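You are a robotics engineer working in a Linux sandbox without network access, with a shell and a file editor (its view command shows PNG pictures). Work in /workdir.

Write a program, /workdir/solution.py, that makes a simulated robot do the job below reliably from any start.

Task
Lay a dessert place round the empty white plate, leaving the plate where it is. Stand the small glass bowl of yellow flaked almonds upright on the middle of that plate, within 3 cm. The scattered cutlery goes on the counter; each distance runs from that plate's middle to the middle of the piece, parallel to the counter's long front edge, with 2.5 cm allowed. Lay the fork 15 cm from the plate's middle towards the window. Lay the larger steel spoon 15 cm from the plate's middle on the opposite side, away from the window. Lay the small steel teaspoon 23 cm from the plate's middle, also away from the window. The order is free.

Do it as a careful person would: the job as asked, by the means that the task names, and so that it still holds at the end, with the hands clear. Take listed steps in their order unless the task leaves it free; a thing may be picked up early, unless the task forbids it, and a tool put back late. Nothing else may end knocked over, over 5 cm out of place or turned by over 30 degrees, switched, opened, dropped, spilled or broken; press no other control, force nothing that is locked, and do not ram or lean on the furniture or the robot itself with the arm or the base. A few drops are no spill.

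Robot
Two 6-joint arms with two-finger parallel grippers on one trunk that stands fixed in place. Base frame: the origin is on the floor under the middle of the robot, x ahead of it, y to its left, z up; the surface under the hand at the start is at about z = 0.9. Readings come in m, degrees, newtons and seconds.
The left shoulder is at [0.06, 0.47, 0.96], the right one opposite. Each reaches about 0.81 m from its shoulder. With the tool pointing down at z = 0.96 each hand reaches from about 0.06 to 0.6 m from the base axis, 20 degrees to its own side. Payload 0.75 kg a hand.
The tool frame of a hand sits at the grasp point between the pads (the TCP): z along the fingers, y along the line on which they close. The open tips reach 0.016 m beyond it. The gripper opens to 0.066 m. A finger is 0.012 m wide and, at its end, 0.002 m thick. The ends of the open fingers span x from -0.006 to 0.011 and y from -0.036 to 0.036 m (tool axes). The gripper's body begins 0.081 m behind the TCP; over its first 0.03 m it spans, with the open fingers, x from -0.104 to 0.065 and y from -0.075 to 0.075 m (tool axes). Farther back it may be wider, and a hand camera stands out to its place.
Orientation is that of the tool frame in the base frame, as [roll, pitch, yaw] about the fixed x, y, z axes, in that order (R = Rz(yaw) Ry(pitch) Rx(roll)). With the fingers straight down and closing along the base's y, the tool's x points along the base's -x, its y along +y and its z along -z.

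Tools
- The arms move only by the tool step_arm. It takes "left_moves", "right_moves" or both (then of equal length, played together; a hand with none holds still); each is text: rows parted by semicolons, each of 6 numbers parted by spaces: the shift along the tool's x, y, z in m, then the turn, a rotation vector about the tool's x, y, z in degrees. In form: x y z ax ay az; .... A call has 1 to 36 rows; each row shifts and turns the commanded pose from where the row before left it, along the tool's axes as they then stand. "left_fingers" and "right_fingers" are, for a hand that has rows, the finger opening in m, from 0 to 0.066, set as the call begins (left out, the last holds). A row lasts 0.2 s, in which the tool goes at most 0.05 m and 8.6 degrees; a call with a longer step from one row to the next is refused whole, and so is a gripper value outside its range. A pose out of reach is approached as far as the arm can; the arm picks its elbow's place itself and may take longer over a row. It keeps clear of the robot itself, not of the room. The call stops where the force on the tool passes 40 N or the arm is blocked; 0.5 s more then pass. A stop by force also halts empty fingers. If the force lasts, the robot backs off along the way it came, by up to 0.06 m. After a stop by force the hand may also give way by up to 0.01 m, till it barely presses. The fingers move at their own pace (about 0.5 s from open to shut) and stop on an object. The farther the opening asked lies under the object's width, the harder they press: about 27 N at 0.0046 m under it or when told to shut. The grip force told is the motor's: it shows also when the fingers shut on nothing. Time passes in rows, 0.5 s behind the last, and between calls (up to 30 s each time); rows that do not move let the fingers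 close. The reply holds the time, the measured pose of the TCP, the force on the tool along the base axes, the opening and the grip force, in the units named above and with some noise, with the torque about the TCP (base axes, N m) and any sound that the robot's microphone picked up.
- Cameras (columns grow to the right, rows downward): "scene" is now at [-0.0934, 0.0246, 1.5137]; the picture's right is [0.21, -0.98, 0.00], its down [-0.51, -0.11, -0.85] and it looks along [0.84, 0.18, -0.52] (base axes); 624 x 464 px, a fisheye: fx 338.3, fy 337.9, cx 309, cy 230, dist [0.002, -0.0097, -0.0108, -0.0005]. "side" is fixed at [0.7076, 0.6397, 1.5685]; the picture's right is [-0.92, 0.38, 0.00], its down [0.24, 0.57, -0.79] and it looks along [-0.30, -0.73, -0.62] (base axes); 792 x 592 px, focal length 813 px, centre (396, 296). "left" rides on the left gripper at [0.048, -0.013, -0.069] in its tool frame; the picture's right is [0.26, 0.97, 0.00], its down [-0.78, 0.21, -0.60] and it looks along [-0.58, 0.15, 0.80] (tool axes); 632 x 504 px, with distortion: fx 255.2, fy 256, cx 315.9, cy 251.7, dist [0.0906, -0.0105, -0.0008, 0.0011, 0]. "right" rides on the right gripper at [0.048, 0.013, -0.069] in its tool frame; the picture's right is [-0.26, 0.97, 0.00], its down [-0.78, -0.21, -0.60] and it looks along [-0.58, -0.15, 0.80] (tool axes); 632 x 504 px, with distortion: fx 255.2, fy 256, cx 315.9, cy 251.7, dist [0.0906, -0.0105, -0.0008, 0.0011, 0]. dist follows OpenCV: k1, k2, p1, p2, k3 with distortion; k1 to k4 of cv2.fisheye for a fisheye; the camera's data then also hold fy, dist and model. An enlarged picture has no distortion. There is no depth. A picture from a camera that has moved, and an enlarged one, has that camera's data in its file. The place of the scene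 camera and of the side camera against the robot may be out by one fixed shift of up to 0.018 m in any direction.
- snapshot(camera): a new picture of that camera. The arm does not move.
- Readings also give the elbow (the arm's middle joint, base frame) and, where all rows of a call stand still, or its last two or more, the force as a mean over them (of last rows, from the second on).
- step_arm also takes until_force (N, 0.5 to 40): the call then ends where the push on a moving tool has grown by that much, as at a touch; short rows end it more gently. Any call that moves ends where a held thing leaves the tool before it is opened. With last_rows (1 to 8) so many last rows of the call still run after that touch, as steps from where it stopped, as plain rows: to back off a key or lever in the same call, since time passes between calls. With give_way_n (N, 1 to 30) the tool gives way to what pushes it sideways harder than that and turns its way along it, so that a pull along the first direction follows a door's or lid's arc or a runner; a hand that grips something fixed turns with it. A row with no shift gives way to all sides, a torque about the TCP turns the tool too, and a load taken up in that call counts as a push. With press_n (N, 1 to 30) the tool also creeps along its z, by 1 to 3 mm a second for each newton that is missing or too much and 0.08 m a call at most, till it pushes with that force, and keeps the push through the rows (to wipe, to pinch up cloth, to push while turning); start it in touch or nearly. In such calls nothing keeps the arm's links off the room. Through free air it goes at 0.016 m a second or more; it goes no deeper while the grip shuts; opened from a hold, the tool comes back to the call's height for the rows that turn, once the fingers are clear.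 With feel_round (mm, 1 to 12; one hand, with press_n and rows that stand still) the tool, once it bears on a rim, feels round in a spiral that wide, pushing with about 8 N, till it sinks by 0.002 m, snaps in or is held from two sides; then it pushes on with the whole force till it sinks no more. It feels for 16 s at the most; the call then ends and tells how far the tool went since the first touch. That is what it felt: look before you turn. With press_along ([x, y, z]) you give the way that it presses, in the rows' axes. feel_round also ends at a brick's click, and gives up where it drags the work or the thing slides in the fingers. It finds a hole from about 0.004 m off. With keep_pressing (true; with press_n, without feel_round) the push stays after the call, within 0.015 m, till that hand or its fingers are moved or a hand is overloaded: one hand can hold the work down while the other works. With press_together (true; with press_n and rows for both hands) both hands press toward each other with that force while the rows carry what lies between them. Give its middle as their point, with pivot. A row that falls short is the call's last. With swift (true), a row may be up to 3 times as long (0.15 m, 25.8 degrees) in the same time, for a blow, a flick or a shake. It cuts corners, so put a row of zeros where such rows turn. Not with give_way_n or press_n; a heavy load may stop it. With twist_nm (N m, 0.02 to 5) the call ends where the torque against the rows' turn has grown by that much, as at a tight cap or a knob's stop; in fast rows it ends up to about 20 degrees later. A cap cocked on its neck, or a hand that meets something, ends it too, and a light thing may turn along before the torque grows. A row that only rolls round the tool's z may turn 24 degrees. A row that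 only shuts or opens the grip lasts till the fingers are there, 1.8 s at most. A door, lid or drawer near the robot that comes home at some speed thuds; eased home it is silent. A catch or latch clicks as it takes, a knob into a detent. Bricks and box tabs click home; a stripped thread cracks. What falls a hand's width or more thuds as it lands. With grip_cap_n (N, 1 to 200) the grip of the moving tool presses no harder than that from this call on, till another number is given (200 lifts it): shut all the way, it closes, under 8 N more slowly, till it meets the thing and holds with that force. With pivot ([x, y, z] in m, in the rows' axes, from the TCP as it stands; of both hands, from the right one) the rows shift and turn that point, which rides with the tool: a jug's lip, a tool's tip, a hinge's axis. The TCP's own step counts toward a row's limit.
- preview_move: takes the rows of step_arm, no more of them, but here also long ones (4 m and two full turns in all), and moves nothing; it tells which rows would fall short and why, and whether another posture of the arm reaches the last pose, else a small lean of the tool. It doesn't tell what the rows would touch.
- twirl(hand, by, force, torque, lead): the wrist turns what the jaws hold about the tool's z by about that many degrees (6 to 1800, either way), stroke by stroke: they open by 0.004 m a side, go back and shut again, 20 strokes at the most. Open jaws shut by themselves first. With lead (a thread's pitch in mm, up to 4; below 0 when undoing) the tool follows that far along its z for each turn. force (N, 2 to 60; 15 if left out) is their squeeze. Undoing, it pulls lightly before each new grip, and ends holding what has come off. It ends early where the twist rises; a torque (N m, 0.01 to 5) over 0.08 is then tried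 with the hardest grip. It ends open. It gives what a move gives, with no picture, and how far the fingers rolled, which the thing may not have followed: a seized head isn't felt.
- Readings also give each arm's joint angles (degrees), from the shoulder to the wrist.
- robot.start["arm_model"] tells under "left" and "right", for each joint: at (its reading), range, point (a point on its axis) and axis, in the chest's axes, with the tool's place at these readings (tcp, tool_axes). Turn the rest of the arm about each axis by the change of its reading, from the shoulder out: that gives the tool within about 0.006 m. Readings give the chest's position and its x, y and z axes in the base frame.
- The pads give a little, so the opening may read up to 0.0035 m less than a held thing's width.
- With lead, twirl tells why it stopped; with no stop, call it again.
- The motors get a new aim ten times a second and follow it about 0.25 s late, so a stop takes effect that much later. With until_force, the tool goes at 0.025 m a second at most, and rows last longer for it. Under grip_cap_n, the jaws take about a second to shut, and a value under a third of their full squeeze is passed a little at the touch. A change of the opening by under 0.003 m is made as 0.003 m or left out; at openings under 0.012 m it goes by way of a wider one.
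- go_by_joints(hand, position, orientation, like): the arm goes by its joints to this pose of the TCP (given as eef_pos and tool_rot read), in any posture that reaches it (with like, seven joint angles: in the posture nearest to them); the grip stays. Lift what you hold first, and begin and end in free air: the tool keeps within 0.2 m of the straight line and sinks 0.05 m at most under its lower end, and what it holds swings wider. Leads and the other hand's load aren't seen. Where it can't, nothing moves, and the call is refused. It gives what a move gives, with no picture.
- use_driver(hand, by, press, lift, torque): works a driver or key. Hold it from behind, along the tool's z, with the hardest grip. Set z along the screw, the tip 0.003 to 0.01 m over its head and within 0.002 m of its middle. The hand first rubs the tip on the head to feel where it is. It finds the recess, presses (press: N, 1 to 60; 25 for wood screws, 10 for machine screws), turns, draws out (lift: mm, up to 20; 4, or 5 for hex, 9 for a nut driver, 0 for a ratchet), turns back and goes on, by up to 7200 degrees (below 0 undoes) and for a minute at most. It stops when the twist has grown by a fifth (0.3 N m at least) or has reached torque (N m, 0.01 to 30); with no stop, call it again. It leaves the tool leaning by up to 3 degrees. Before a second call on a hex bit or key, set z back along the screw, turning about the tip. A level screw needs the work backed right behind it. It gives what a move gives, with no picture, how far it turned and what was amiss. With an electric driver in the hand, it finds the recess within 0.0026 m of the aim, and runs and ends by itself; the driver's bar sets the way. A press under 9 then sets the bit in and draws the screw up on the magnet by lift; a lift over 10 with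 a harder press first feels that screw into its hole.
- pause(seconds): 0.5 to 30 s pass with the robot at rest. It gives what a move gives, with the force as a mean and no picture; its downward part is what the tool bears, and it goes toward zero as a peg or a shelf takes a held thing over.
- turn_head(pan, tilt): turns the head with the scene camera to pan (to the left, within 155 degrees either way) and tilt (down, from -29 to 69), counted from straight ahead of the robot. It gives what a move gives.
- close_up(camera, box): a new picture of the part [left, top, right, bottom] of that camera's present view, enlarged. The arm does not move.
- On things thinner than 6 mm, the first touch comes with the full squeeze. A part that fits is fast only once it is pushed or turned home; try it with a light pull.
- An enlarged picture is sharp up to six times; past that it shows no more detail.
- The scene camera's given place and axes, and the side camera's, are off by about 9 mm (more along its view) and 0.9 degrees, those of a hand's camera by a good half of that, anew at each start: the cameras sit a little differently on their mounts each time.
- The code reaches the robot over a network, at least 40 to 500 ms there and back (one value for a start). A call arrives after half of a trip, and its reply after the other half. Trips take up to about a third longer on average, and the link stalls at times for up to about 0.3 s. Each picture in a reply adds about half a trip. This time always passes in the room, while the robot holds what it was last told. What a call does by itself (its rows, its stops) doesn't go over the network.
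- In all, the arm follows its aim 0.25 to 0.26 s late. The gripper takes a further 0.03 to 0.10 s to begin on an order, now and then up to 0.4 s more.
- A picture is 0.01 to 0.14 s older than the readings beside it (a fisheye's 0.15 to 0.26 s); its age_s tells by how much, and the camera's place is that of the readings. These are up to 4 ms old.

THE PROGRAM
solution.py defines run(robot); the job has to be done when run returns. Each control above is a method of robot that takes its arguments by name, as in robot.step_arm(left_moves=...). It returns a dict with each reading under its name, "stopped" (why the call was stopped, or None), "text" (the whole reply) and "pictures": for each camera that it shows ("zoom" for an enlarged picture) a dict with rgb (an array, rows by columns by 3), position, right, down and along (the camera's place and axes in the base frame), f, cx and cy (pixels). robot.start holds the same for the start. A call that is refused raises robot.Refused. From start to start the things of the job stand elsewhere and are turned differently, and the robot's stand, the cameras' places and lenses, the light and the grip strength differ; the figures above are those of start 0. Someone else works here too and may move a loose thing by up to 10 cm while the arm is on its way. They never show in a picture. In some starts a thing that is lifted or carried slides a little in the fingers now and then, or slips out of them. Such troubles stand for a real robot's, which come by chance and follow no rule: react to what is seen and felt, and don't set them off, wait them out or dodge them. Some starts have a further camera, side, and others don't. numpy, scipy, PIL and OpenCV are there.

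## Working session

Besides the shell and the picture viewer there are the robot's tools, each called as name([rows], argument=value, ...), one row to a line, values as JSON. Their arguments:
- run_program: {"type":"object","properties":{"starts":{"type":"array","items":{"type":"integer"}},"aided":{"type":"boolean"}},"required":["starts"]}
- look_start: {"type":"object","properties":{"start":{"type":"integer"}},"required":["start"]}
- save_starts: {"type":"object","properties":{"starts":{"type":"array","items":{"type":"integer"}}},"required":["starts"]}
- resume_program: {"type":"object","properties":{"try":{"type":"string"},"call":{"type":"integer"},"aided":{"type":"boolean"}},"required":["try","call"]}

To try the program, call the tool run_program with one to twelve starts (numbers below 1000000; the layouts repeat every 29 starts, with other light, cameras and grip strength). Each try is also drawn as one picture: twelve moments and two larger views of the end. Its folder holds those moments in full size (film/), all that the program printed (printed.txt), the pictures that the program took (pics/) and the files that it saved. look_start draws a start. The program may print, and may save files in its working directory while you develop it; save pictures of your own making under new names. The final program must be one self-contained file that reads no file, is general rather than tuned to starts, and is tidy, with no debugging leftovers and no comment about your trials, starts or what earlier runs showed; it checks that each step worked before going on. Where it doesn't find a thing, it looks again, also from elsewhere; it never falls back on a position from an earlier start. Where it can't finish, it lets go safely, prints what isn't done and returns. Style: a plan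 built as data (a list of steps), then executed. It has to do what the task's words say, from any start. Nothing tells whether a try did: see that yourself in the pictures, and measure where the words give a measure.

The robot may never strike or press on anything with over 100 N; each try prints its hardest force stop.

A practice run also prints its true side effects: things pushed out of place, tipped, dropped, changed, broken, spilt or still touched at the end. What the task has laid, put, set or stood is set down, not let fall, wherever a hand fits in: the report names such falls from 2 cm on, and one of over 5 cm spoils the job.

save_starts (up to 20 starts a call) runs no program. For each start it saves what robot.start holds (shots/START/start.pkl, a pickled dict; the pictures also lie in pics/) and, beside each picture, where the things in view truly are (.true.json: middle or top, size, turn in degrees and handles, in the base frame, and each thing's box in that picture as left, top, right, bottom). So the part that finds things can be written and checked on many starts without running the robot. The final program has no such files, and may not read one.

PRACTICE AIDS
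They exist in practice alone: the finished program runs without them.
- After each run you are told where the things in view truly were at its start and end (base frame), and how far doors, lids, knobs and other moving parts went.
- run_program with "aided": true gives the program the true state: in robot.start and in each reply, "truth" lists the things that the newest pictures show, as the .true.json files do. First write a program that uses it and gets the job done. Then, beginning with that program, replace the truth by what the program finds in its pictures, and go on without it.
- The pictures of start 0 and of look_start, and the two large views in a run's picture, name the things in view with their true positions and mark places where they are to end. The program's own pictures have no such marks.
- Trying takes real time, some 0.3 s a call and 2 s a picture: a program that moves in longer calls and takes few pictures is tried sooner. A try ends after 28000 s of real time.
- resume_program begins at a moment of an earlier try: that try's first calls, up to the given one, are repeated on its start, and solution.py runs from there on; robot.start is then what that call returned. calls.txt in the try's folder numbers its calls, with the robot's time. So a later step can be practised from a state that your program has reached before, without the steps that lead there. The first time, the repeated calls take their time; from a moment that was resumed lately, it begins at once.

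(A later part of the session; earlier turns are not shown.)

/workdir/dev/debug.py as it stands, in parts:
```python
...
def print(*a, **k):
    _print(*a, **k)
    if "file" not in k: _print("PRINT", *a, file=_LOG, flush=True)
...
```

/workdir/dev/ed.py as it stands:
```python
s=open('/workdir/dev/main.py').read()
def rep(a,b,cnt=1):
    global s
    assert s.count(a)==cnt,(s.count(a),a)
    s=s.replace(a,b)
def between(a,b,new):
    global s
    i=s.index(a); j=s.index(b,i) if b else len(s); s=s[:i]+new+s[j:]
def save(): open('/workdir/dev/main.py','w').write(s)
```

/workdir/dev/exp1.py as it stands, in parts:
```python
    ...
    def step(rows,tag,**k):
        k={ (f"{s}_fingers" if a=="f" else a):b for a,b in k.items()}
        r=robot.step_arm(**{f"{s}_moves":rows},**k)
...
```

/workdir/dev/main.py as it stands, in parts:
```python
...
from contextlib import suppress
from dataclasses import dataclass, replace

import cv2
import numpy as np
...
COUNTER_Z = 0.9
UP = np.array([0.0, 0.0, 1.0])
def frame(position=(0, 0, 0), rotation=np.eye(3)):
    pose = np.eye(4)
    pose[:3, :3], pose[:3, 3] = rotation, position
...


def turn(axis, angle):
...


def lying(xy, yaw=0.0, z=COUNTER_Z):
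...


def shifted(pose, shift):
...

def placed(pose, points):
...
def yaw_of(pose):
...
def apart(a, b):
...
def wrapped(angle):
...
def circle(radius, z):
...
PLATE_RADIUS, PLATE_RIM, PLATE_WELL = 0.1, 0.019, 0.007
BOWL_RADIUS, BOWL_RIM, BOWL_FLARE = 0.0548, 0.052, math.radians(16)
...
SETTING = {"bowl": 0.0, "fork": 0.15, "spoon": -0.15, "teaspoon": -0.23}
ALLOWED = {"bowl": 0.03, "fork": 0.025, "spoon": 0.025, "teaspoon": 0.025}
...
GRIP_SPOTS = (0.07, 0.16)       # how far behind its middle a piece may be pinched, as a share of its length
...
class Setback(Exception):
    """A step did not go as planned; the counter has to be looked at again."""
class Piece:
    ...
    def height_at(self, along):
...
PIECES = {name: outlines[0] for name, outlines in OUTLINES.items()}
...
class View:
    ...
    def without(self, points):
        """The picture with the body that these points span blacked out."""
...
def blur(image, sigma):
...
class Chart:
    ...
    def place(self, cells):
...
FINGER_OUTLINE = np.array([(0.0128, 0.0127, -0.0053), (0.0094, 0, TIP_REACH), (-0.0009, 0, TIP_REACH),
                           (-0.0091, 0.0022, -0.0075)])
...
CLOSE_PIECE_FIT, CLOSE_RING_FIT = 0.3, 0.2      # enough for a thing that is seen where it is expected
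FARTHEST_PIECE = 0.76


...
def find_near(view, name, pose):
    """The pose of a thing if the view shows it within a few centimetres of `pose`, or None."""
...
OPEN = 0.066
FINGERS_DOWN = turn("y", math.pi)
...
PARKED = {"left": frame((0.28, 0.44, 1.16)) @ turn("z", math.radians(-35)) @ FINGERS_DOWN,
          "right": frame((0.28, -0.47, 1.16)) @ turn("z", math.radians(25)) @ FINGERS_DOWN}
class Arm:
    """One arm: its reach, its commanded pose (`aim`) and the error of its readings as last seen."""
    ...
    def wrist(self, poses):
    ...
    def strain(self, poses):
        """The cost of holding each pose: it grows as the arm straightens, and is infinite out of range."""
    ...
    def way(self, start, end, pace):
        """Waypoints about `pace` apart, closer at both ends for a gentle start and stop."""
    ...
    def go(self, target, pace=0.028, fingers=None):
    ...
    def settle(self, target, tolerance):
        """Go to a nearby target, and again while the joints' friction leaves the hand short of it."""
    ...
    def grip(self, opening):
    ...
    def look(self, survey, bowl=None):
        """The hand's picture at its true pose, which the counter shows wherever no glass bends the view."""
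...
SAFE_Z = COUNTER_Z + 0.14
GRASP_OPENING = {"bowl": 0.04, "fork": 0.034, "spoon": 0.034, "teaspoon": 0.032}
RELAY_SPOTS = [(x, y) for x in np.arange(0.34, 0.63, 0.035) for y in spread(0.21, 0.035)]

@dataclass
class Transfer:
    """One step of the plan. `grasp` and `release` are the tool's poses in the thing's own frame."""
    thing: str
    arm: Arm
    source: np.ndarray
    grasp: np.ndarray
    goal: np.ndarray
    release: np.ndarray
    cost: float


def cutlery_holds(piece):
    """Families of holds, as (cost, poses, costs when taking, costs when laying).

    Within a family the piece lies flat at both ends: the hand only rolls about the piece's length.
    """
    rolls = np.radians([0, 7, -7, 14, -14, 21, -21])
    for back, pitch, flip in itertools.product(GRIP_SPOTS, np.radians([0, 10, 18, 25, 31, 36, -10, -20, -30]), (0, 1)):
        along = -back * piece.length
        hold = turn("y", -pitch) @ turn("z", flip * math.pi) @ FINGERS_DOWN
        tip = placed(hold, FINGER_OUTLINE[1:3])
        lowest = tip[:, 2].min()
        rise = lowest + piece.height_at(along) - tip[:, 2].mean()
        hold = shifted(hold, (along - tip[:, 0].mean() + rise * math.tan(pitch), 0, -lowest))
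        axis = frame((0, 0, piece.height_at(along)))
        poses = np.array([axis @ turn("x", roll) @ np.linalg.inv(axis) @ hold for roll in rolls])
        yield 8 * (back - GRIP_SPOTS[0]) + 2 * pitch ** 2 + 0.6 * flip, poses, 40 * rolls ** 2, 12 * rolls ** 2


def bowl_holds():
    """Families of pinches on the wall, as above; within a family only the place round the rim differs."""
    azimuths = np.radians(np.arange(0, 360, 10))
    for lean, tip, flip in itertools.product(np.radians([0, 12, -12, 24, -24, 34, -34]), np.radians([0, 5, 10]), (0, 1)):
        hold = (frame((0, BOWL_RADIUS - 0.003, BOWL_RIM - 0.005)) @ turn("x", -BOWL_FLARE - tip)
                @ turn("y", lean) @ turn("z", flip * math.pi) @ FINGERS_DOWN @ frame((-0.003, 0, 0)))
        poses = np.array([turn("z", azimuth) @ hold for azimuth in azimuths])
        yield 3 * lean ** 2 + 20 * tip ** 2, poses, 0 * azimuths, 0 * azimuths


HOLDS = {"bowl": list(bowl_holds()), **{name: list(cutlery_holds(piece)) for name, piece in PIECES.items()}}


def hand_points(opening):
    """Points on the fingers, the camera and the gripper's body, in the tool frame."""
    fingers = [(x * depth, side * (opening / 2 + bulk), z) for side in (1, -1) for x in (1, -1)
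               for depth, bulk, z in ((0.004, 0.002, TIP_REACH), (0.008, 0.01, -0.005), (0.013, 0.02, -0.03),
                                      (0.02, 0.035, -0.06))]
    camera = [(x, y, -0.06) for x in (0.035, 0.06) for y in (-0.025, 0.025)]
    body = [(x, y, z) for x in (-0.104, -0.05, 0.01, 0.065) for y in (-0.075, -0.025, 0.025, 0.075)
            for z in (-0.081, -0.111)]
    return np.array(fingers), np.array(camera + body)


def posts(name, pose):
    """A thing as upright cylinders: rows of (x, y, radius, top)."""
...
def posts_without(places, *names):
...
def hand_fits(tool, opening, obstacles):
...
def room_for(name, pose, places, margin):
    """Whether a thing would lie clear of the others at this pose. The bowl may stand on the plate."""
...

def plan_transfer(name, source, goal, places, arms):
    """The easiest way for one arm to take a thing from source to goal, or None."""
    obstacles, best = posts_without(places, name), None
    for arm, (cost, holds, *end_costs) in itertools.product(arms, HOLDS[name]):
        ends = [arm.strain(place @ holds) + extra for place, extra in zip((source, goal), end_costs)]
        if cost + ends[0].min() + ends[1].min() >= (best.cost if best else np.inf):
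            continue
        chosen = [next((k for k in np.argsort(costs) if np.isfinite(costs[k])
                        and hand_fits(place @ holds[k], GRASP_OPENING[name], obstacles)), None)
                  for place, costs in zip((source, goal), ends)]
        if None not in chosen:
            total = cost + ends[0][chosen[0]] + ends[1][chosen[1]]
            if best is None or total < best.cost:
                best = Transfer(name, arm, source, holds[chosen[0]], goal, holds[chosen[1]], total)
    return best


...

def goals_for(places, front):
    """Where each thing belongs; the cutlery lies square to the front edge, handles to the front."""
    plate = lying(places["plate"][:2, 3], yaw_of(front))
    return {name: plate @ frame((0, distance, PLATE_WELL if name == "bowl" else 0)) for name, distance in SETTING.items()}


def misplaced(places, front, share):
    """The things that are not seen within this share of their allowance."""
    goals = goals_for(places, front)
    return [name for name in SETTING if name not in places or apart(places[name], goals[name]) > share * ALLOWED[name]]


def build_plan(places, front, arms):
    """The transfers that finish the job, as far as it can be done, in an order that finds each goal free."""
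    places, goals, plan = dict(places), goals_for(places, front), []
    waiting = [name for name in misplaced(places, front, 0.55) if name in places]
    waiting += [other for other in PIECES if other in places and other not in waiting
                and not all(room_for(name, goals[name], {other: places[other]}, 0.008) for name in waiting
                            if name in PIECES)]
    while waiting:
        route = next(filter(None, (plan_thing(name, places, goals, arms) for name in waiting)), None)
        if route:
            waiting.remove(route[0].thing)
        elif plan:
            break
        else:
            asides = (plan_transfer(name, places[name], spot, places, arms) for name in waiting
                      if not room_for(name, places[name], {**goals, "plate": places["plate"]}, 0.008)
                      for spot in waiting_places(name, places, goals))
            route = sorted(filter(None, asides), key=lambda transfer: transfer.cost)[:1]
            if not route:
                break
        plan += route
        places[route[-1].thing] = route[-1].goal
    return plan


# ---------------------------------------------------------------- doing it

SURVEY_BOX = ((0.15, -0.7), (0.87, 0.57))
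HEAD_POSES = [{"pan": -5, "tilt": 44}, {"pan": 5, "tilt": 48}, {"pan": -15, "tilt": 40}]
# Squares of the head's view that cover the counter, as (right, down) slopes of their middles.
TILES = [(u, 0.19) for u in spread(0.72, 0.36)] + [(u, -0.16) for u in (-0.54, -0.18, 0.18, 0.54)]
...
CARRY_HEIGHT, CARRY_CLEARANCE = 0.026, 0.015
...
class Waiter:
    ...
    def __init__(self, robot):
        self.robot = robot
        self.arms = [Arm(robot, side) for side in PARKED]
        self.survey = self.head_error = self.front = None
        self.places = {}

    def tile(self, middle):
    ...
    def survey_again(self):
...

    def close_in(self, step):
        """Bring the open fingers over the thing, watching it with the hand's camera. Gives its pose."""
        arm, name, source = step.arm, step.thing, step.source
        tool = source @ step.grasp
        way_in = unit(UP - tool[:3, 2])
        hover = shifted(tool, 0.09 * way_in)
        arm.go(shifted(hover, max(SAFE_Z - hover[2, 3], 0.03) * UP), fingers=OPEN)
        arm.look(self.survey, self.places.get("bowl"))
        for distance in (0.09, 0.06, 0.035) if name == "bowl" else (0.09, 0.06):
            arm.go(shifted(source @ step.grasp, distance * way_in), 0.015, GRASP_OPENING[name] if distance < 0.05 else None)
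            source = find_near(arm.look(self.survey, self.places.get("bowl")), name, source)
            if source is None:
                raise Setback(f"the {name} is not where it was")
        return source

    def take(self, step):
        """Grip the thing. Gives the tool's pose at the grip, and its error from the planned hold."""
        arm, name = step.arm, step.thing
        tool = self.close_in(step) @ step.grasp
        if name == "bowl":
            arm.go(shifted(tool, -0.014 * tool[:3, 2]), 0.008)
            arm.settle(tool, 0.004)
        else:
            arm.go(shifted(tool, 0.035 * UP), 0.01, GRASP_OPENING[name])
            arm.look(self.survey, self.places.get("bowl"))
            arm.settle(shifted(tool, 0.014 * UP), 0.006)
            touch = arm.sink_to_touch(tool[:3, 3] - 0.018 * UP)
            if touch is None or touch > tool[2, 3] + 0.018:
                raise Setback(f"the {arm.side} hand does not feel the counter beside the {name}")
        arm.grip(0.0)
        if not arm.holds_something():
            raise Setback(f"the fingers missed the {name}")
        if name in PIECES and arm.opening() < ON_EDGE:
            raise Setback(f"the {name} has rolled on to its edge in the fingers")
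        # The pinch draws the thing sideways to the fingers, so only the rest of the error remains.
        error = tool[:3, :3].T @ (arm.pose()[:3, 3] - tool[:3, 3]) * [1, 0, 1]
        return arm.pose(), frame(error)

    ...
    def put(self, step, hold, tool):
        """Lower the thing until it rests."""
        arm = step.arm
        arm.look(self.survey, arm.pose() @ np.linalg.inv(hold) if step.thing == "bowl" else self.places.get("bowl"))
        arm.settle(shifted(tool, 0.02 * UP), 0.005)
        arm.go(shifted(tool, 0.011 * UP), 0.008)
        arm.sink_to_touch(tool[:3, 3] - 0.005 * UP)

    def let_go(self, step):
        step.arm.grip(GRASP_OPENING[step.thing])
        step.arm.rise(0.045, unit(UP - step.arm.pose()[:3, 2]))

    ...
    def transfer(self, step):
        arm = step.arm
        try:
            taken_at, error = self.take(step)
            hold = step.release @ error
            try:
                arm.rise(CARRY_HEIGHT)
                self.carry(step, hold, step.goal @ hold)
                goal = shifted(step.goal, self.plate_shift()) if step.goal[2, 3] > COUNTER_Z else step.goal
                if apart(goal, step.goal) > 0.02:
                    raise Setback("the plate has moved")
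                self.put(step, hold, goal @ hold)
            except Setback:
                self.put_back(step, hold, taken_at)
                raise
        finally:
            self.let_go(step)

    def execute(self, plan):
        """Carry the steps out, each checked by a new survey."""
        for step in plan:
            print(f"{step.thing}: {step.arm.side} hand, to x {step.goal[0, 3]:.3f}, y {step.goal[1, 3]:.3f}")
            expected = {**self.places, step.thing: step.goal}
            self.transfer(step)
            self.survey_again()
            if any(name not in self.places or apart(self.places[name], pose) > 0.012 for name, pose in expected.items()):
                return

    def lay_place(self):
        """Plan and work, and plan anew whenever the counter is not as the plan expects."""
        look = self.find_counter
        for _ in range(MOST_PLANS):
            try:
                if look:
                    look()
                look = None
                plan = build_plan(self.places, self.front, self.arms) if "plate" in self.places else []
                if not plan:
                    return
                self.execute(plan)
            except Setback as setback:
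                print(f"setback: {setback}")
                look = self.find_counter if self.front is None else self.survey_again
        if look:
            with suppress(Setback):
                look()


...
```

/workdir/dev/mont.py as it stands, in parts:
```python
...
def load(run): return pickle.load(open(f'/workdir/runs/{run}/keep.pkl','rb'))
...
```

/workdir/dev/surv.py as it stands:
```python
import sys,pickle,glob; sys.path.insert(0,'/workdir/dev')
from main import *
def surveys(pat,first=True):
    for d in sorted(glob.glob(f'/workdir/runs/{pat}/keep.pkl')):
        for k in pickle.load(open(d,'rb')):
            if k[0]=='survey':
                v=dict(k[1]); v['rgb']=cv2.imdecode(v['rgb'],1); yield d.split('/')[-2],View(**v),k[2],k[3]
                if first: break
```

View /workdir/dev/v.png

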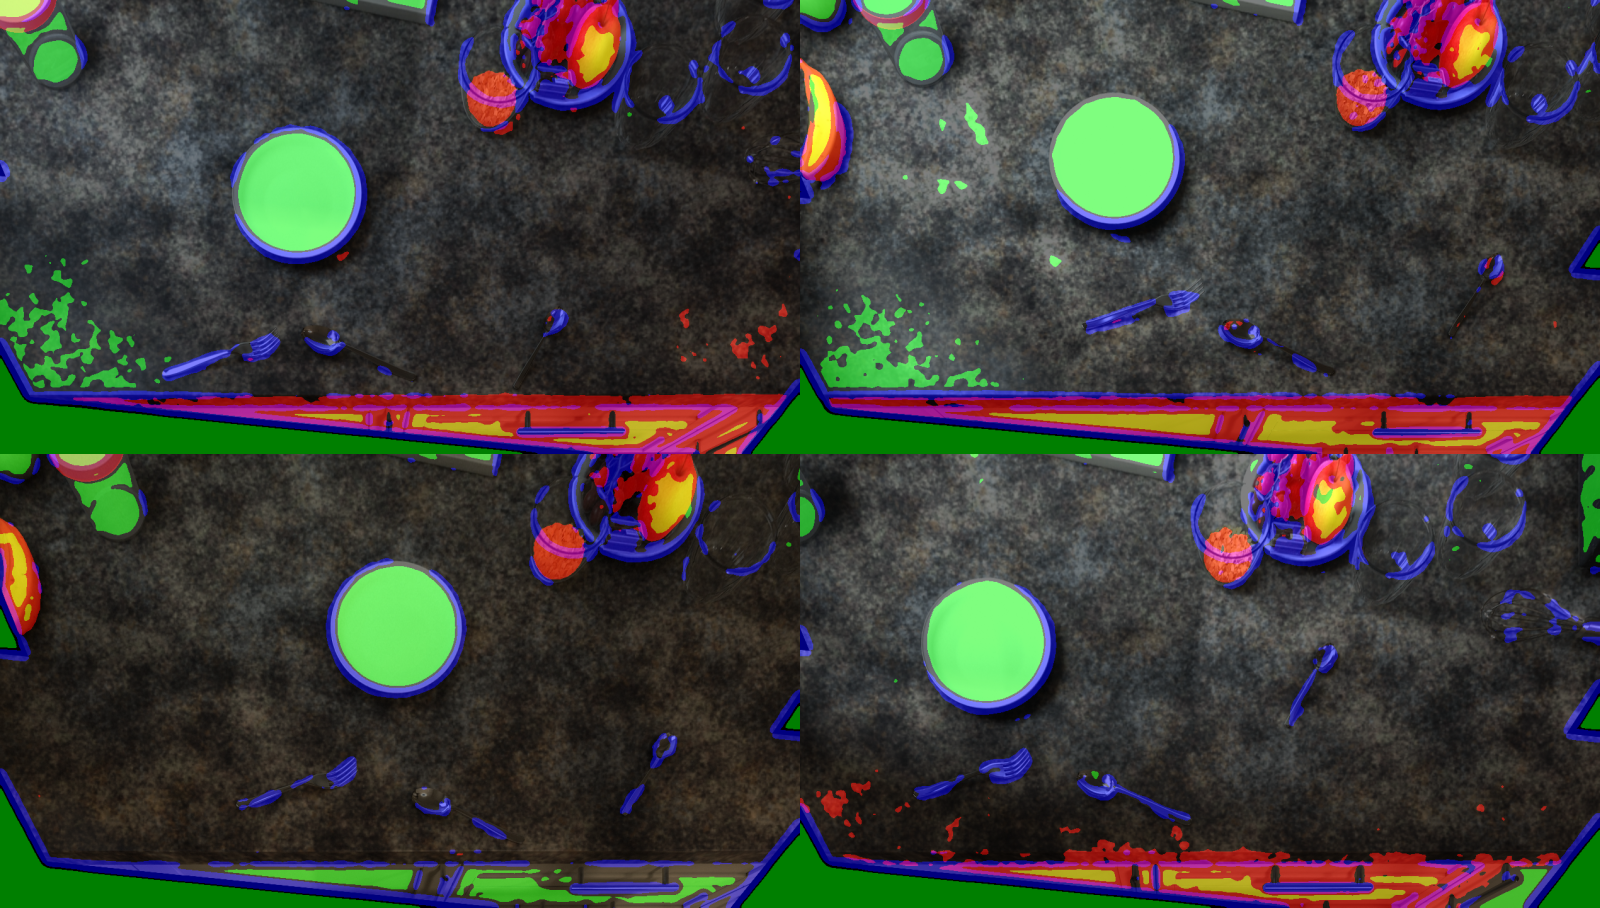

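```bash
cd /workdir; cat > dev/t29.py <<'E'
import sys,re,glob,numpy as np
for d in sorted(glob.glob('/workdir/runs/%s_start*'%sys.argv[1])):
    cur=None; zs=[]; z0=None; F=[]
    def flush():
        global zs,F
        if zs and (len(sys.argv)<3 or sys.argv[2] in cur): print(d.split('start')[-1],cur[:10],'|',' '.join(zs),'| F%.0f'%max(F),tk)
        zs=[];F=[]
    for l in open(d+'/log.txt'):
        if l.startswith('PRINT') and 'hand, to' in l: flush(); cur=l[6:].split(',')[0]; z0=None
        if 'TAKEN' in l: tk=' '.join(l.split('error')[1].split('rot')[0].split())
        m=re.match(r't(\d+) (\w) n\d+ (\S+) .* true \[([^\]]*)\] rot \[([^\]]*)\] w([\d.-]+) g(\d+) F\[([^\]]*)\]',l)
        if m:
            z=float(m[4].split()[2]); F.append(np.linalg.norm([float(a) for a in m[8].split()]))
            if m[3].startswith('grip<take'): z0=z
            elif z0 and 'let_go' in m[3]: zs.append('L%.0f'%(z-z0)); z0=None
            elif z0 and 'sink' not in m[3]: zs.append(('r' if 'rise' in m[3] else 'p' if 'put' in m[3] else '')+'%.0f'%(z-z0))
    flush()
E
python3 dev/t29.py 011
```

```text
0 bowl: righ | r22 r26 20 24 28 29 28 28 29 29 28 28 28 27 27 27 p24 p21 L-3 | F31 [3.5 2.4 3.7] dz -5.4
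0 bowl: left | r17 r25 25 23 34 39 40 40 39 38 35 p29 p20 L6 | F31 [ 1.1 -2. 2.1] dz -2.7
0 fork: left | r13 r26 29 29 31 27 27 L27 | F18 [ 0.3 0.1 -0.1] dz 0.1
0 fork: left | r13 r26 32 29 25 26 26 26 27 27 25 26 p20 p14 L-0 | F29 [-0.6 -0.1 -0.1] dz 0.1
0 spoon: rig | r6 r22 24 24 24 25 27 29 30 31 26 26 26 26 25 27 26 25 26 p2 L2 | F27 [-0.6 0.7 -1.2] dz 1.4
0 teaspoon:  | r17 r26 31 29 26 26 26 26 26 26 27 25 26 26 p23 p12 L2 | F26 [ 0.1 -0.3 -1.2] dz 1.2
15 bowl: righ | r18 r27 20 17 29 30 28 28 28 28 27 27 27 26 26 p28 p23 p14 L-6 | F30 [-1.9 -0.2 1.3] dz -0.4
15 bowl: left | r23 18 6 25 32 36 36 38 37 37 38 36 37 37 p29 p22 L4 | F34 [1.4 0.2 2.4] dz -2.6
15 fork: left | r8 r25 27 29 26 26 26 25 26 25 26 32 26 26 26 25 26 26 26 p14 p10 p19 p16 L0 | F34 [-0.4 0. -0.8] dz 0.8
15 spoon: rig | r6 r26 33 34 26 25 26 26 25 26 25 25 p1 p14 p21 p16 L4 | F32 [-0.9 2.9 -1.8] dz 2.1
15 teaspoon:  | r13 r26 31 32 25 26 25 26 25 25 25 25 26 26 p21 p14 L2 | F29 [-0.3 -1.2 -2.1] dz 2.1
16 bowl: righ | r16 r23 25 21 16 14 29 35 52 54 41 38 38 38 35 36 p21 p20 p29 p16 L-0 | F35 [1. 0.6 1.3] dz -1.8
16 fork: left | r10 r26 28 28 27 26 26 27 27 26 26 33 27 25 25 25 25 27 26 p21 p13 L-1 | F29 [ 0.5 0.7 -2.2] dz 2.2
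16 spoon: rig | r6 r22 32 34 22 24 25 24 25 26 p19 p1 L3 | F30 [-1.4 -1. -3.1] dz 3.4
16 teaspoon:  | r16 r26 32 29 26 28 25 25 26 25 25 26 25 26 p22 p6 L1 | F30 [-1.2 -0.8 -3.2] dz 3.4
17 bowl: righ | r5 r12 r21 21 10 19 22 22 23 23 22 22 29 35 36 37 44 51 37 37 35 38 30 27 26 28 27 28 28 27 p-1 p9 p23 p16 L2 | F38 [ 3.3 -4.2 4.1] dz -6.6
17 bowl: left | r11 r25 29 34 28 30 31 34 34 34 35 34 36 35 34 34 36 34 p29 p14 L10 | F33 [ 1.7 -0. 1.5] dz -1.7
17 fork: left | r8 r19 r27 30 27 32 43 40 41 31 26 26 33 27 27 25 25 25 27 25 p11 L0 | F31 [-0.1 2. -0.9] dz 0.9
17 spoon: rig | r13 r26 27 L27 | F21 [-2.2 1.4 -1.9] dz 2.8
17 spoon: rig | r10 r27 32 32 28 26 27 27 26 27 24 26 27 25 26 26 p22 p13 L1 | F28 [-2.4 1.9 -2.7] dz 3.5
17 teaspoon:  | r13 r27 28 35 26 28 27 27 28 25 27 27 26 26 25 25 27 27 25 p21 p7 L2 | F28 [-1.1 1.2 -2.6] dz 2.9
24 bowl: righ | r18 r25 25 16 21 36 34 37 41 51 38 35 36 p26 p12 L3 | F34 [-0.8 1.5 0.6] dz 0.1
24 fork: left | r4 r26 27 L27 | F16 [-0.1 1.1 -2.1] dz 1.9
24 fork: left | r6 r24 26 30 34 25 25 26 25 26 26 26 25 26 27 25 25 p15 L2 | F31 [-0.5 -0.5 -1.9] dz 2.0
24 spoon: rig | r9 r27 31 34 26 27 25 26 26 26 26 26 25 25 26 p10 p10 p16 p23 p14 L1 | F33 [ 0.2 -0.7 -0.5] dz 0.5
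24 teaspoon:  | r14 r26 31 28 25 26 25 26 25 26 26 25 26 26 p14 p13 p15 p11 L1 | F32 [-0.1 -0.5 -0.9] dz 0.9
3 bowl: righ | r2 r22 4 15 p25 L-2 | F37 [5.8 1.1 3.1] dz -5.1
3 bowl: righ | r17 r28 20 12 30 30 28 28 28 27 26 28 26 25 p29 p30 p22 p13 L-5 | F35 [-0.2 0.2 0.5] dz -0.4
3 bowl: left | r20 r27 28 8 28 30 32 34 37 34 38 51 35 34 35 35 p27 p10 L3 | F36 [ 0.5 -1.5 0.3] dz 0.2
3 fork: left | r12 r26 30 38 42 43 40 37 35 34 30 22 26 24 25 27 p20 p15 L1 | F21 [ 0.3 -0.6 -1.6] dz 1.6
3 spoon: lef | r19 r30 28 18 30 29 27 27 31 40 27 26 26 p14 L-1 | F36 [-0.8 -0.1 -1.4] dz 1.6
3 teaspoon:  | r4 r21 r26 31 38 30 25 26 26 24 25 26 26 24 26 p20 p13 L6 | F32 [-0.5 0.8 -1.9] dz 1.8
7 bowl: righ | r12 r22 23 22 16 24 24 24 37 44 54 40 37 38 37 37 38 p19 p18 p18 p20 p19 L4 | F39 [ 0.1 -0.5 2. ] dz -1.4
7 fork: left | r11 r22 r27 24 26 28 29 27 27 28 26 26 26 26 34 27 25 25 26 27 24 26 p2 p19 p13 L-0 | F34 [-0.2 1.6 -0.3] dz 0.3
7 spoon: rig | r7 r23 33 31 23 23 24 25 26 25 p15 L-0 | F33 [ 0.6 -1.4 -1.3] dz 1.1
7 teaspoon:  | r8 r26 32 33 24 24 24 25 25 25 27 p21 p8 L-0 | F30 [-0.5 0.4 -0.5] dz 0.6
9 bowl: righ | r11 r24 27 29 25 27 27 28 28 36 49 47 37 41 39 38 40 39 39 p29 p25 L3 | F36 [ 5.1 -7.6 7.9] dz -11.8
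9 fork: left | r11 r20 r24 26 25 27 26 29 24 26 27 27 35 27 25 26 26 24 27 26 p18 p7 L0 | F32 [ 0.5 -0.8 -1.7] dz 1.5
9 spoon: rig | r11 r26 32 31 27 25 26 26 24 25 29 25 24 25 p2 p16 p12 L4 | F33 [-0.7 -0.4 -1.4] dz 1.6
9 teaspoon:  | r7 r26 28 34 31 26 25 27 26 25 25 23 26 26 26 26 p15 L0 | F31 [ 0.1 0.2 -1.9] dz 1.9
```

```bash
cd /workdir; cat > dev/t30.py <<'E'
import sys,pickle,glob,numpy as np; sys.path.insert(0,'/workdir/dev')
from main import *
rows=[]
for d in sorted(sum((glob.glob('/workdir/runs/%s_start*'%a) for a in sys.argv[1:]),[])):
    K=pickle.load(open(d+'/keep.pkl','rb'))
    class R: start=K[0][1]
    arms={s:Arm(R,s) for s in ('left','right')}
    for k in K:
        if k[0]=='cmd':
            a=arms[k[1]]; sl=a.upper+a.fore-np.linalg.norm(a.wrist(k[5])); sa=a.upper+a.fore-np.linalg.norm(a.wrist(k[4]))
            rows.append((np.linalg.norm(k[9]),sl*1000,sa*1000,d[-11:],k[2][:30],k[7]*1000,np.array(k[9]),k[6][3]))
rows.sort(key=lambda r:-r[0])
for r in rows[:14]: print('%.0f slack %.0f aimslack %.0f'%r[:3],*r[3:])
A=np.array([r[:2] for r in rows])
for lo,hi in ((0,15),(15,20),(20,25),(25,30),(30,40),(40,50),(50,70),(70,100),(100,400)):
    m=(A[:,1]>=lo)&(A[:,1]<hi)
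    if m.any(): print(lo,hi,m.sum(),np.percentile(A[m,0],[50,90,99,100]).round(0))
E
python3 dev/t30.py 009 011
```

```text
39 slack 27 aimslack 28 /011_start7 follow<go<put<transfer 3.7 [26.7 29.   1.6] 45.5
38 slack 21 aimslack 20 011_start17 nudge<sink_to_touch<put<transf 2.8 [14.7 35.5 -1. ] 41.4
38 slack 18 aimslack 17 011_start17 follow<go<put<transfer 2.8 [14.9 35.2  0.6] 39.4
38 slack 19 aimslack 16 /009_start9 follow<go<settle<put 3.9 [-25.4 -27.1  -8.6] 40.2
38 slack 29 aimslack 31 /009_start3 follow<carry<transfer<execute 3.2 [32.7 19.1  0.3] 47.0
38 slack 30 aimslack 33 /009_start7 follow<go<settle<put 3.1 [24.6 28.4  1.7] 47.9
37 slack 18 aimslack 18 /011_start7 follow<carry<transfer<execute 3.7 [-24.3 -26.9  -8.8] 39.1
37 slack 16 aimslack 16 /011_start3 nudge<rise<transfer<execute 3.2 [-33.  -16.   -5.4] 37.2
37 slack 19 aimslack 19 011_start17 nudge<sink_to_touch<put<transf 2.8 [14.8 33.8  0.3] 40.2
37 slack 18 aimslack 18 /009_start4 follow<go<put<transfer 8.8 [24.2 27.5  0.2] 39.4
37 slack 18 aimslack 16 /009_start4 follow<go<settle<put 8.8 [23.5 28.  -0.5] 38.9
36 slack 22 aimslack 19 /011_start9 follow<go<settle<put 4.6 [-25.1 -25.4  -7.2] 42.5
36 slack 10 aimslack 6 /009_start9 follow<go<park<photograph 39.800000000000004 [-23.6 -25.1 -11.3] 31.8
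36 slack 20 aimslack 19 /009_start4 nudge<sink_to_touch<put<transf 8.8 [24.3 26.9  0.4] 40.4
0 15 75 [29. 34. 36. 36.]
15 20 55 [29. 37. 38. 38.]
20 25 80 [29. 35. 37. 38.]
25 30 134 [25. 32. 37. 39.]
30 40 395 [18. 31. 34. 38.]
40 50 335 [20. 29. 32. 34.]
50 70 457 [17. 27. 30. 32.]
70 100 207 [20. 25. 29. 29.]
100 400 1287 [10. 18. 22. 25.]
```

```bash
cd /workdir/dev; cat > /tmp/e.py <<'E'
import sys; sys.path.insert(0,'/workdir/dev')
from ed import *
rep('''GRASP_OPENING = {"bowl": 0.04, "fork": 0.034, "spoon": 0.034, "teaspoon": 0.032}
''','''CLUTTER_TOP = COUNTER_Z + 0.09
MOST_ASKEW = math.radians(20)
''')
rep('''class Transfer:
    """One step of the plan. `grasp` and `release` are the tool's poses in the thing's own frame."""
    thing: str
    arm: Arm
''','''class Holds:
    """Poses of the tool in a thing's own frame, such that it can be taken by any one and laid by any other."""
    poses: np.ndarray
    opening: float
    cost: float
    taking_costs: np.ndarray
    laying_costs: np.ndarray


@dataclass
class Transfer:
    """One step of the plan. `grasp` and `release` are the tool's poses in the thing's own frame."""
    thing: str
    arm: Arm
    opening: float
''')
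between("def cutlery_holds(piece):","HOLDS = {",'''def cutlery_holds(piece):
    """Pinches on the handle's edges. From taking to laying, the hand only rolls about the piece's length."""
    rolls = np.radians([0, 7, -7, 14, -14, 21, -21])
    pitches = np.radians([0, 10, 18, 25, 31, 36, -10, -20, -30])
    for opening, back, pitch, flip in itertools.product((0.034, 0.021), GRIP_SPOTS, pitches, (0, 1)):
        along = -back * piece.length
        hold = turn("y", -pitch) @ turn("z", flip * math.pi) @ FINGERS_DOWN
        tip = placed(hold, FINGER_OUTLINE[1:3])
        lowest = tip[:, 2].min()
        rise = lowest + piece.height_at(along) - tip[:, 2].mean()
        hold = shifted(hold, (along - tip[:, 0].mean() + rise * math.tan(pitch), 0, -lowest))
        axis = frame((0, 0, piece.height_at(along)))
        poses = np.array([axis @ turn("x", roll) @ np.linalg.inv(axis) @ hold for roll in rolls])
        cost = 100 * (0.034 - opening) + 8 * (back - GRIP_SPOTS[0]) + 2 * pitch ** 2 + 0.6 * flip
        yield Holds(poses, opening, cost, 40 * rolls ** 2, 12 * rolls ** 2)


def bowl_holds():
    """Pinches on the wall. From taking to laying, only the place round the rim differs."""
    azimuths = np.radians(np.arange(0, 360, 10))
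    for lean, tip, flip in itertools.product(np.radians([0, 12, -12, 24, -24, 34, -34]), np.radians([0, 5, 10]), (0, 1)):
        hold = (frame((0, BOWL_RADIUS - 0.003, BOWL_RIM - 0.005)) @ turn("x", -BOWL_FLARE - tip)
                @ turn("y", lean) @ turn("z", flip * math.pi) @ FINGERS_DOWN @ frame((-0.003, 0, 0)))
        poses = np.array([turn("z", azimuth) @ hold for azimuth in azimuths])
        yield Holds(poses, 0.04, 3 * lean ** 2 + 20 * tip ** 2, 0 * azimuths, 0 * azimuths)


''')
rep("def hand_points(opening):","@cache\ndef hand_points(opening):")
rep("from dataclasses import dataclass, replace\n","from dataclasses import dataclass, replace\nfrom functools import cache\n")
between("def plan_transfer(","# ---------------------------------------------------------------- doing it",'''def goals_for(places, front):
    """Where each thing belongs; the cutlery lies square to the front edge, handles to the front."""
    plate = lying(places["plate"][:2, 3], yaw_of(front))
    return {name: plate @ frame((0, distance, PLATE_WELL if name == "bowl" else 0)) for name, distance in SETTING.items()}


def misplaced(places, front, share):
    """The things that are not seen within this share of their allowance."""
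    goals = goals_for(places, front)
    return [name for name in SETTING if name not in places or apart(places[name], goals[name]) > share * ALLOWED[name]]


class Clutter(Chart):
    """Where the survey shows the sharp outlines of things that have no part in the job."""

    def __init__(self, survey, front, places):
        for name, pose in places.items():
            survey = survey.without(np.vstack([circle(radius, z) + (x, y, 0) for x, y, radius, top in posts(name, pose)
                                               for z in (COUNTER_Z, top)]))
        super().__init__(survey, SURVEY_BOX, 0.001)
        dx, dy = (cv2.Sobel(blur(self.shade, 0.7), -1, *order) for order in ((0, 1), (1, 0)))
        clear_view = cv2.erode(np.uint8(self.seen), np.ones((19, 19))) > 0
        on_counter = clear_view & ((self.points - front[:3, 3]) @ front[:3, 0] > 0.025)
        usual = np.median(blur(dx * dx + dy * dy, 4)[on_counter])
        outlines = on_counter & (np.hypot(blur(dx * dx - dy * dy, 4), blur(2 * dx * dy, 4)) > 2.9 * usual)
        self.distance = self.cell * cv2.distanceTransform(np.uint8(~outlines), cv2.DIST_L2, 3)

    def crowding(self, tools, opening):
        """How closely the hand comes to clutter at each of these poses, from 0 to 1."""
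        points = np.vstack(hand_points(opening)) @ tools[:, :3, :3].transpose(0, 2, 1) + tools[:, None, :3, 3]
        cells = np.clip((points[..., :2] - self.low) / self.cell, 0, np.subtract(self.distance.shape, 1)).astype(int)
        near = np.clip(1 - self.distance[cells[..., 0], cells[..., 1]] / 0.04, 0, 1)
        return (near * np.clip((CLUTTER_TOP - points[..., 2]) / 0.03, 0, 1)).max(1)


class Planner:
    """Builds the list of transfers, following in `places` where the things will lie on the way."""

    def __init__(self, arms, front, places, clutter, failures):
        self.arms, self.clutter, self.failures = arms, clutter, failures
        self.places, self.goals = dict(places), goals_for(places, front)
        askew = [name for name in PIECES
                 if name in places and abs(wrapped(yaw_of(places[name]) - yaw_of(front))) > MOST_ASKEW]
        waiting = [name for name in places if name in misplaced(places, front, 0.6) + askew]
        in_the_way = [other for other in PIECES if other in places and not all(
            room_for(name, self.goals[name], {other: places[other]}, 0.008) for name in waiting if name != other)]
        self.waiting = [name for name in SETTING if name in waiting + in_the_way]

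    def distrust(self, name, tools):
        """How often the thing has failed to be moved by a hand turned like each of these poses."""
        return sum(np.sum(tools[:, :3, :3] * (failed.source @ failed.grasp)[:3, :3], axis=(1, 2)) > 2.98
                   for failed in self.failures if failed.thing == name)

    def transfer(self, name, source, goal):
        """The easiest way for one arm to take a thing from source to goal, or None."""
        obstacles, best = posts_without(self.places, name), None
        for holds, arm in itertools.product(HOLDS[name], self.arms):
            to_beat = best.cost - holds.cost if best else np.inf
            if to_beat <= 0:
                continue
            ends = source @ holds.poses, goal @ holds.poses
            costs = [arm.strain(ends[0]) + holds.taking_costs + 0.3 * self.distrust(name, ends[0]),
                     arm.strain(ends[1]) + holds.laying_costs]
            if costs[0].min() + costs[1].min() >= to_beat:
                continue
            costs = [cost + 8 * self.clutter.crowding(tools, holds.opening) for cost, tools in zip(costs, ends)]
            grasp, release = (next((k for k in np.argsort(cost) if cost[k] < to_beat
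                                    and hand_fits(tools[k], holds.opening, obstacles)), None)
                              for cost, tools in zip(costs, ends))
            if grasp is not None and release is not None and costs[0][grasp] + costs[1][release] < to_beat:
                best = Transfer(name, arm, holds.opening, source, holds.poses[grasp], goal, holds.poses[release],
                                holds.cost + costs[0][grasp] + costs[1][release])
        return best

    def off_the_goals(self, name, pose):
        return room_for(name, pose, {**self.goals, "plate": self.places["plate"]}, 0.015)

    def first_legs(self, name):
        """Transfers to the free places, within reach of both arms, where a thing can wait on its way."""
        for spot, yaw in itertools.product(RELAY_SPOTS, np.radians([0] if name == "bowl" else [0, 60, -60])):
            pose = lying(spot, yaw)
            if room_for(name, pose, self.places, 0.025) and self.off_the_goals(name, pose):
                if leg := self.transfer(name, self.places[name], pose):
                    yield leg

    def route(self, name):
        """The transfers that bring a thing to its goal: one, or two by way of a free place."""
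        if not room_for(name, self.goals[name], self.places, 0.008):
            return None
        direct = self.transfer(name, self.places[name], self.goals[name])
        if direct and direct.cost < 3.5:
            return [direct]
        routes = [[direct], *([leg, self.transfer(name, leg.goal, self.goals[name])] for leg in self.first_legs(name))]
        return min(filter(all, routes), default=None,
                   key=lambda route: sum(1 + leg.cost + 3 * apart(leg.source, leg.goal) for leg in route))

    def plan(self):
        """The transfers that finish the job, as far as it can be done, in an order that finds each goal free."""
        plan = []
        while route := next(filter(None, map(self.route, self.waiting)), None):
            plan += route
            self.waiting.remove(route[-1].thing)
            self.places[route[-1].thing] = route[-1].goal
        if plan:
            return plan
        asides = (leg for name in self.waiting if not self.off_the_goals(name, self.places[name])
                  for leg in self.first_legs(name))
        return sorted(asides, key=lambda leg: leg.cost)[:1]


''')
rep("SURVEY_BOX = ((0.15, -0.7), (0.87, 0.57))\n","")
rep("FARTHEST_PIECE = 0.76\n","SURVEY_BOX = ((0.15, -0.7), (0.87, 0.57))\nFARTHEST_PIECE = 0.76\n")
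rep("        self.places = {}\n","        self.places, self.failures = {}, []\n")
between("    def close_in(self, step):","    def take(self, step):",'''    def close_in(self, step):
        """Bring the open fingers towards the thing along their own axis, watching it. Gives its pose."""
        arm, name, source = step.arm, step.thing, step.source
        back = -(source @ step.grasp)[:3, 2]
        hover = shifted(source @ step.grasp, 0.16 * back)
        arm.go(shifted(hover, max(SAFE_Z - hover[2, 3], 0) * UP), fingers=OPEN)
        arm.look(self.survey, self.places.get("bowl"))
        for distance in (0.1, 0.065, 0.04) if name == "bowl" else (0.1, 0.065):
            arm.go(shifted(source @ step.grasp, distance * back), 0.015, step.opening if distance < 0.05 else None)
            source = find_near(arm.look(self.survey, self.places.get("bowl")), name, source)
            if source is None:
                raise Setback(f"the {name} is not where it was")
        return source

''')
rep('''            arm.settle(tool, 0.004)
''','''            arm.settle(tool, 0.004)
            if np.linalg.norm(arm.pose()[:3, 3] - tool[:3, 3]) > 0.011:
                raise Setback(f"the {arm.side} hand does not get down to the bowl's wall")
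''')
rep("0.01, GRASP_OPENING[name])","0.01, step.opening)")
rep("step.arm.grip(GRASP_OPENING[step.thing])","step.arm.grip(step.opening)")
rep('''        arm.settle(shifted(tool, 0.02 * UP), 0.005)
        arm.go(shifted(tool, 0.011 * UP), 0.008)
''','''        arm.settle(shifted(tool, max(arm.pose()[2, 3] - tool[2, 3], 0.02) * UP), 0.006)
''')
rep('''                arm.rise(CARRY_HEIGHT)
''','''                arm.rise(CARRY_HEIGHT + (0.006 if step.thing == "bowl" else 0))
''')
rep('''            self.transfer(step)
            self.survey_again()
''','''            try:
                self.transfer(step)
            except Setback:
                self.failures.append(step)
                raise
            self.survey_again()
''')
rep('''                plan = build_plan(self.places, self.front, self.arms) if "plate" in self.places else []
''','''                plan = self.build_plan()
''')
rep('''    def lay_place(self):
''','''    def build_plan(self):
        if "plate" not in self.places:
            return []
        clutter = Clutter(self.survey, self.front, self.places)
        return Planner(self.arms, self.front, self.places, clutter, self.failures).plan()

    def lay_place(self):
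''')
save()
E
python3 /tmp/e.py; cat t11.py
```

```text
import sys,pickle,time,glob,json
import main as M, numpy as np, vis
from main import *
np.set_printoptions(precision=3,suppress=True,linewidth=200)
class R: pass
NAMES={'plate':'side plate','bowl':'smoked glass bowl','fork':'fork','spoon':'spoon','teaspoon':'teaspoon'}
def desc(t):
    z=(t.source@t.grasp)[:3,2]; z2=(t.goal@t.release)[:3,2]
    return '%s/%s c%.1f tilt%.0f/%.0f sl%.0f/%.0f'%(t.thing[:4],t.arm.side[0],t.cost,np.degrees(np.arccos(-z[2])),np.degrees(np.arccos(-z2[2])),*[1000*(t.arm.upper+t.arm.fore-np.linalg.norm(t.arm.wrist(p))) for p in (t.source@t.grasp,t.goal@t.release)])
def layout(s):
    T={}
    for f in glob.glob(f'../shots/{s}/pics/*.true.json'):
        for t in json.load(open(f))['things']: T[t['name']]=t
    return {n:lying(T[m]['centre'],np.radians(T[m]['yaw']) if n in PIECES else 0) for n,m in NAMES.items()}
if __name__=='__main__':
  for s in range(29):
    r=R(); r.start=pickle.load(open(f'../shots/{s}/start.pkl','rb'))
    t0=time.time(); plan=build_plan(layout(s),lying((0.24,0)),[Arm(r,h) for h in PARKED])
    print(s,' | '.join(desc(t) for t in plan),'%.1fs'%(time.time()-t0))
```

```bash
cd /workdir/dev; cat > t11.py <<'E'
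import sys,pickle,time,glob,json,copy
from surv import *
np.set_printoptions(precision=3,suppress=True,linewidth=200)
class R: pass
NAMES={'plate':'side plate','bowl':'smoked glass bowl','fork':'fork','spoon':'spoon','teaspoon':'teaspoon'}
def desc(t):
    z=(t.source@t.grasp)[:3,2]; z2=(t.goal@t.release)[:3,2]; e=''
    if t.thing=='bowl':
        p=(t.source@t.grasp)[:3,3]-t.source[:3,3]; e=' az%.0f cam%.0f'%(np.degrees(np.arctan2(p[1],p[0])),np.degrees(np.arccos(-((t.source@t.grasp)[:3,:3]@[-.6,0,.8])[2])))
        if t.goal[2,3]==COUNTER_Z: e+=' ->%.2f,%.2f'%tuple(t.goal[:2,3])
    return '%s/%s c%.1f t%.0f sl%.0f/%.0f'%(t.thing[:4],t.arm.side[0],t.cost,np.degrees(np.arccos(-z[2])),*[1000*(t.arm.upper+t.arm.fore-np.linalg.norm(t.arm.wrist(p))) for p in (t.source@t.grasp,t.goal@t.release)])+e+('' if t.opening>0.03 else ' NARROW')
def layout(s):
    T={}
    for f in glob.glob(f'../shots/{s}/pics/*.true.json'):
        for t in json.load(open(f))['things']: T[t['name']]=t
    return {n:lying(T[m]['centre'],np.radians(T[m]['yaw']) if n in PIECES else 0) for n,m in NAMES.items()}
n,v,pl,fr=next(surveys('011_start0')); C0=Clutter(v,fr,pl)
def clutter_for(L):
    C=copy.copy(C0); C.low=C0.low+(L['bowl'][:2,3]-[0.689,-0.208]); return C
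if __name__=='__main__':
  for s in range(29):
    r=R(); r.start=pickle.load(open(f'../shots/{s}/start.pkl','rb')); L=layout(s)
    t0=time.time(); plan=Planner([Arm(r,h) for h in PARKED],lying((0.24,0)),L,clutter_for(L),[]).plan()
    print(s,' | '.join(desc(t) for t in plan),'%.1fs'%(time.time()-t0))
E
python3 t11.py; cat > t31.py <<'E'
from surv import *
out=[]
for n,v,pl,fr in list(surveys(sys.argv[1]))[:9]:
    c=Clutter(v,fr,pl); im=c.rgb.copy(); im[c.distance<0.04]//=2; im[c.distance==0]=(255,0,0); out.append(cv2.resize(im[::-1,::-1],None,fx=.42,fy=.42,interpolation=cv2.INTER_AREA))
while len(out)%3: out.append(out[0]*0)
cv2.imwrite('v.png',np.vstack([np.hstack(out[i:i+3]) for i in range(0,len(out),3)])[...,::-1])
E
python3 t31.py '011*'
```

```text
0 bowl/r c2.9 t42 sl55/19 az-143 cam26 | fork/l c0.0 t0 sl231/61 | spoo/r c0.6 t25 sl155/44 | teas/r c0.3 t10 sl271/36 0.0s
1 bowl/r c0.8 t31 sl41/218 az157 cam63 ->0.41,-0.17 | bowl/l c2.4 t42 sl22/116 az163 cam73 | fork/l c0.0 t0 sl201/57 | spoo/r c0.8 t25 sl255/32 | teas/r c0.3 t18 sl120/48 0.2s
2 bowl/r c1.5 t39 sl32/171 az147 cam72 ->0.34,-0.00 | bowl/l c0.5 t24 sl95/37 az47 cam52 | fork/l c0.2 t10 sl180/35 | spoo/r c1.0 t31 sl272/37 | teas/r c0.5 t18 sl145/44 0.1s
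3 bowl/r c2.0 t42 sl30/131 az167 cam73 ->0.41,-0.00 | bowl/l c0.0 t16 sl45/61 az-177 cam40 | fork/l c0.1 t0 sl235/99 | spoo/l c0.9 t18 sl33/39 | teas/r c3.1 t36 sl149/27 1.3s
4 bowl/r c0.4 t21 sl36/44 az-173 cam42 ->0.41,-0.04 | bowl/l c0.1 t16 sl44/43 az87 cam40 | fork/l c0.1 t10 sl192/68 | spoo/r c2.9 t36 sl218/25 | teas/r c1.1 t31 sl314/38 0.4s
5 bowl/r c2.4 t42 sl43/22 az127 cam73 | fork/l c0.0 t0 sl164/102 | spoo/r c0.6 t18 sl109/35 | teas/r c0.2 t10 sl191/50 0.0s
6 bowl/r c1.9 t39 sl67/22 az117 cam72 | fork/l c0.1 t10 sl252/49 | spoo/r c0.5 t25 sl220/41 | teas/r c0.2 t10 sl92/41 0.0s
7 bowl/r c1.3 t31 sl50/24 az127 cam63 | fork/l c0.1 t10 sl59/63 | spoo/r c0.3 t18 sl183/43 | teas/r c0.2 t10 sl206/64 0.0s
8 bowl/r c0.8 t31 sl41/109 az157 cam63 ->0.38,-0.00 | bowl/l c0.2 t16 sl46/39 az57 cam40 | fork/l c0.1 t10 sl239/64 | spoo/r c1.0 t31 sl276/44 | teas/r c0.4 t18 sl98/43 0.3s
9 bowl/r c2.4 t42 sl69/20 az117 cam73 | fork/l c0.1 t10 sl106/59 | spoo/r c0.7 t25 sl282/45 | teas/r c0.3 t18 sl203/57 0.0s
10 bowl/r c1.3 t39 sl52/39 az137 cam72 | fork/l c0.0 t0 sl195/60 | spoo/r c0.3 t18 sl238/43 | teas/r c0.1 t0 sl72/39 0.0s
11 bowl/r c0.8 t31 sl41/54 az157 cam63 | fork/l c0.2 t10 sl241/37 | spoo/r c0.0 t0 sl85/55 | teas/r c0.1 t0 sl254/88 0.0s
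12 bowl/r c1.3 t39 sl41/157 az157 cam72 ->0.41,-0.04 | bowl/l c0.1 t16 sl44/64 az163 cam40 | fork/l c0.0 t0 sl215/112 | spoo/l c0.9 t10 sl45/34 | teas/r c2.1 t36 sl210/31 1.9s
13 bowl/r c1.7 t39 sl45/26 az117 cam72 | fork/l c0.0 t0 sl179/90 | spoo/r c0.5 t18 sl206/49 | teas/r c0.1 t10 sl212/62 0.0s
14 bowl/r c2.6 t42 sl69/18 az117 cam73 | fork/l c0.0 t0 sl146/62 | spoo/r c0.7 t25 sl196/46 | teas/r c0.2 t10 sl187/38 0.0s
15 bowl/r c0.8 t31 sl41/208 az157 cam63 ->0.41,-0.14 | bowl/l c1.3 t39 sl39/110 az67 cam72 | fork/l c0.0 t0 sl185/64 | spoo/r c1.1 t31 sl220/30 | teas/r c0.5 t18 sl239/33 0.5s
16 bowl/r c2.3 t42 sl43/23 az127 cam73 | fork/l c0.1 t0 sl232/77 | spoo/r c0.6 t18 sl142/34 | teas/r c0.2 t10 sl277/46 0.0s
17 bowl/r c0.3 t20 sl40/130 az-137 cam51 ->0.44,-0.14 | bowl/l c1.8 t39 sl23/46 az173 cam72 | fork/l c0.1 t10 sl83/39 | spoo/r c1.0 t31 sl303/37 | teas/r c0.4 t18 sl295/45 0.2s
18 bowl/r c1.5 t39 sl67/32 az117 cam72 | fork/l c0.1 t10 sl244/65 | spoo/r c0.4 t18 sl274/34 | teas/r c0.1 t10 sl168/55 0.0s
19 bowl/r c1.7 t39 sl45/26 az117 cam72 ->0.38,0.17 | bowl/l c0.3 t21 sl168/44 az67 cam42 | fork/l c0.1 t10 sl110/53 | spoo/r c0.8 t25 sl312/33 | teas/r c0.3 t18 sl180/44 0.3s
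20 bowl/r c0.5 t24 sl42/37 az147 cam52 | fork/l c0.8 t25 sl280/34 | spoo/r c0.1 t10 sl228/39 | teas/r c0.1 t10 sl129/68 0.0s
21 bowl/r c1.5 t39 sl52/31 az137 cam72 | fork/l c0.0 t0 sl182/42 | spoo/r c0.4 t18 sl230/33 | teas/r c0.2 t10 sl165/56 0.0s
22 bowl/r c0.8 t31 sl41/46 az157 cam63 | fork/l c0.3 t18 sl192/48 | spoo/r c0.0 t0 sl212/43 | teas/r c0.1 t0 sl157/75 0.0s
23 bowl/r c2.1 t42 sl47/27 az117 cam73 | fork/l c0.0 t0 sl216/59 | spoo/r c0.5 t25 sl263/38 | teas/r c0.2 t10 sl293/46 0.0s
24 bowl/r c0.4 t24 sl41/42 az147 cam52 | fork/l c0.7 t25 sl204/44 | spoo/r c0.1 t10 sl240/53 | teas/r c0.0 t0 sl276/50 0.0s
25 bowl/r c0.3 t20 sl40/45 az-137 cam51 ->0.41,-0.00 | bowl/l c0.3 t21 sl53/42 az-177 cam42 | fork/l c0.1 t10 sl214/52 | spoo/r c0.9 t31 sl271/39 | teas/r c0.4 t18 sl203/36 0.2s
26 bowl/r c0.3 t20 sl40/48 az-137 cam51 | fork/l c0.6 t25 sl149/46 | spoo/r c0.1 t0 sl221/42 | teas/r c0.1 t0 sl133/69 0.0s
27 bowl/r c1.5 t39 sl52/31 az137 cam72 | fork/l c0.0 t0 sl208/51 | spoo/r c0.4 t18 sl264/34 | teas/r c0.2 t10 sl74/58 0.0s
28 bowl/r c0.4 t21 sl36/58 az-173 cam42 ->0.34,-0.00 | bowl/l c0.1 t16 sl54/48 az-167 cam40 | fork/l c0.0 t0 sl201/49 | spoo/r c1.1 t31 sl191/33 | teas/r c0.5 t18 sl286/34 0.2s
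```

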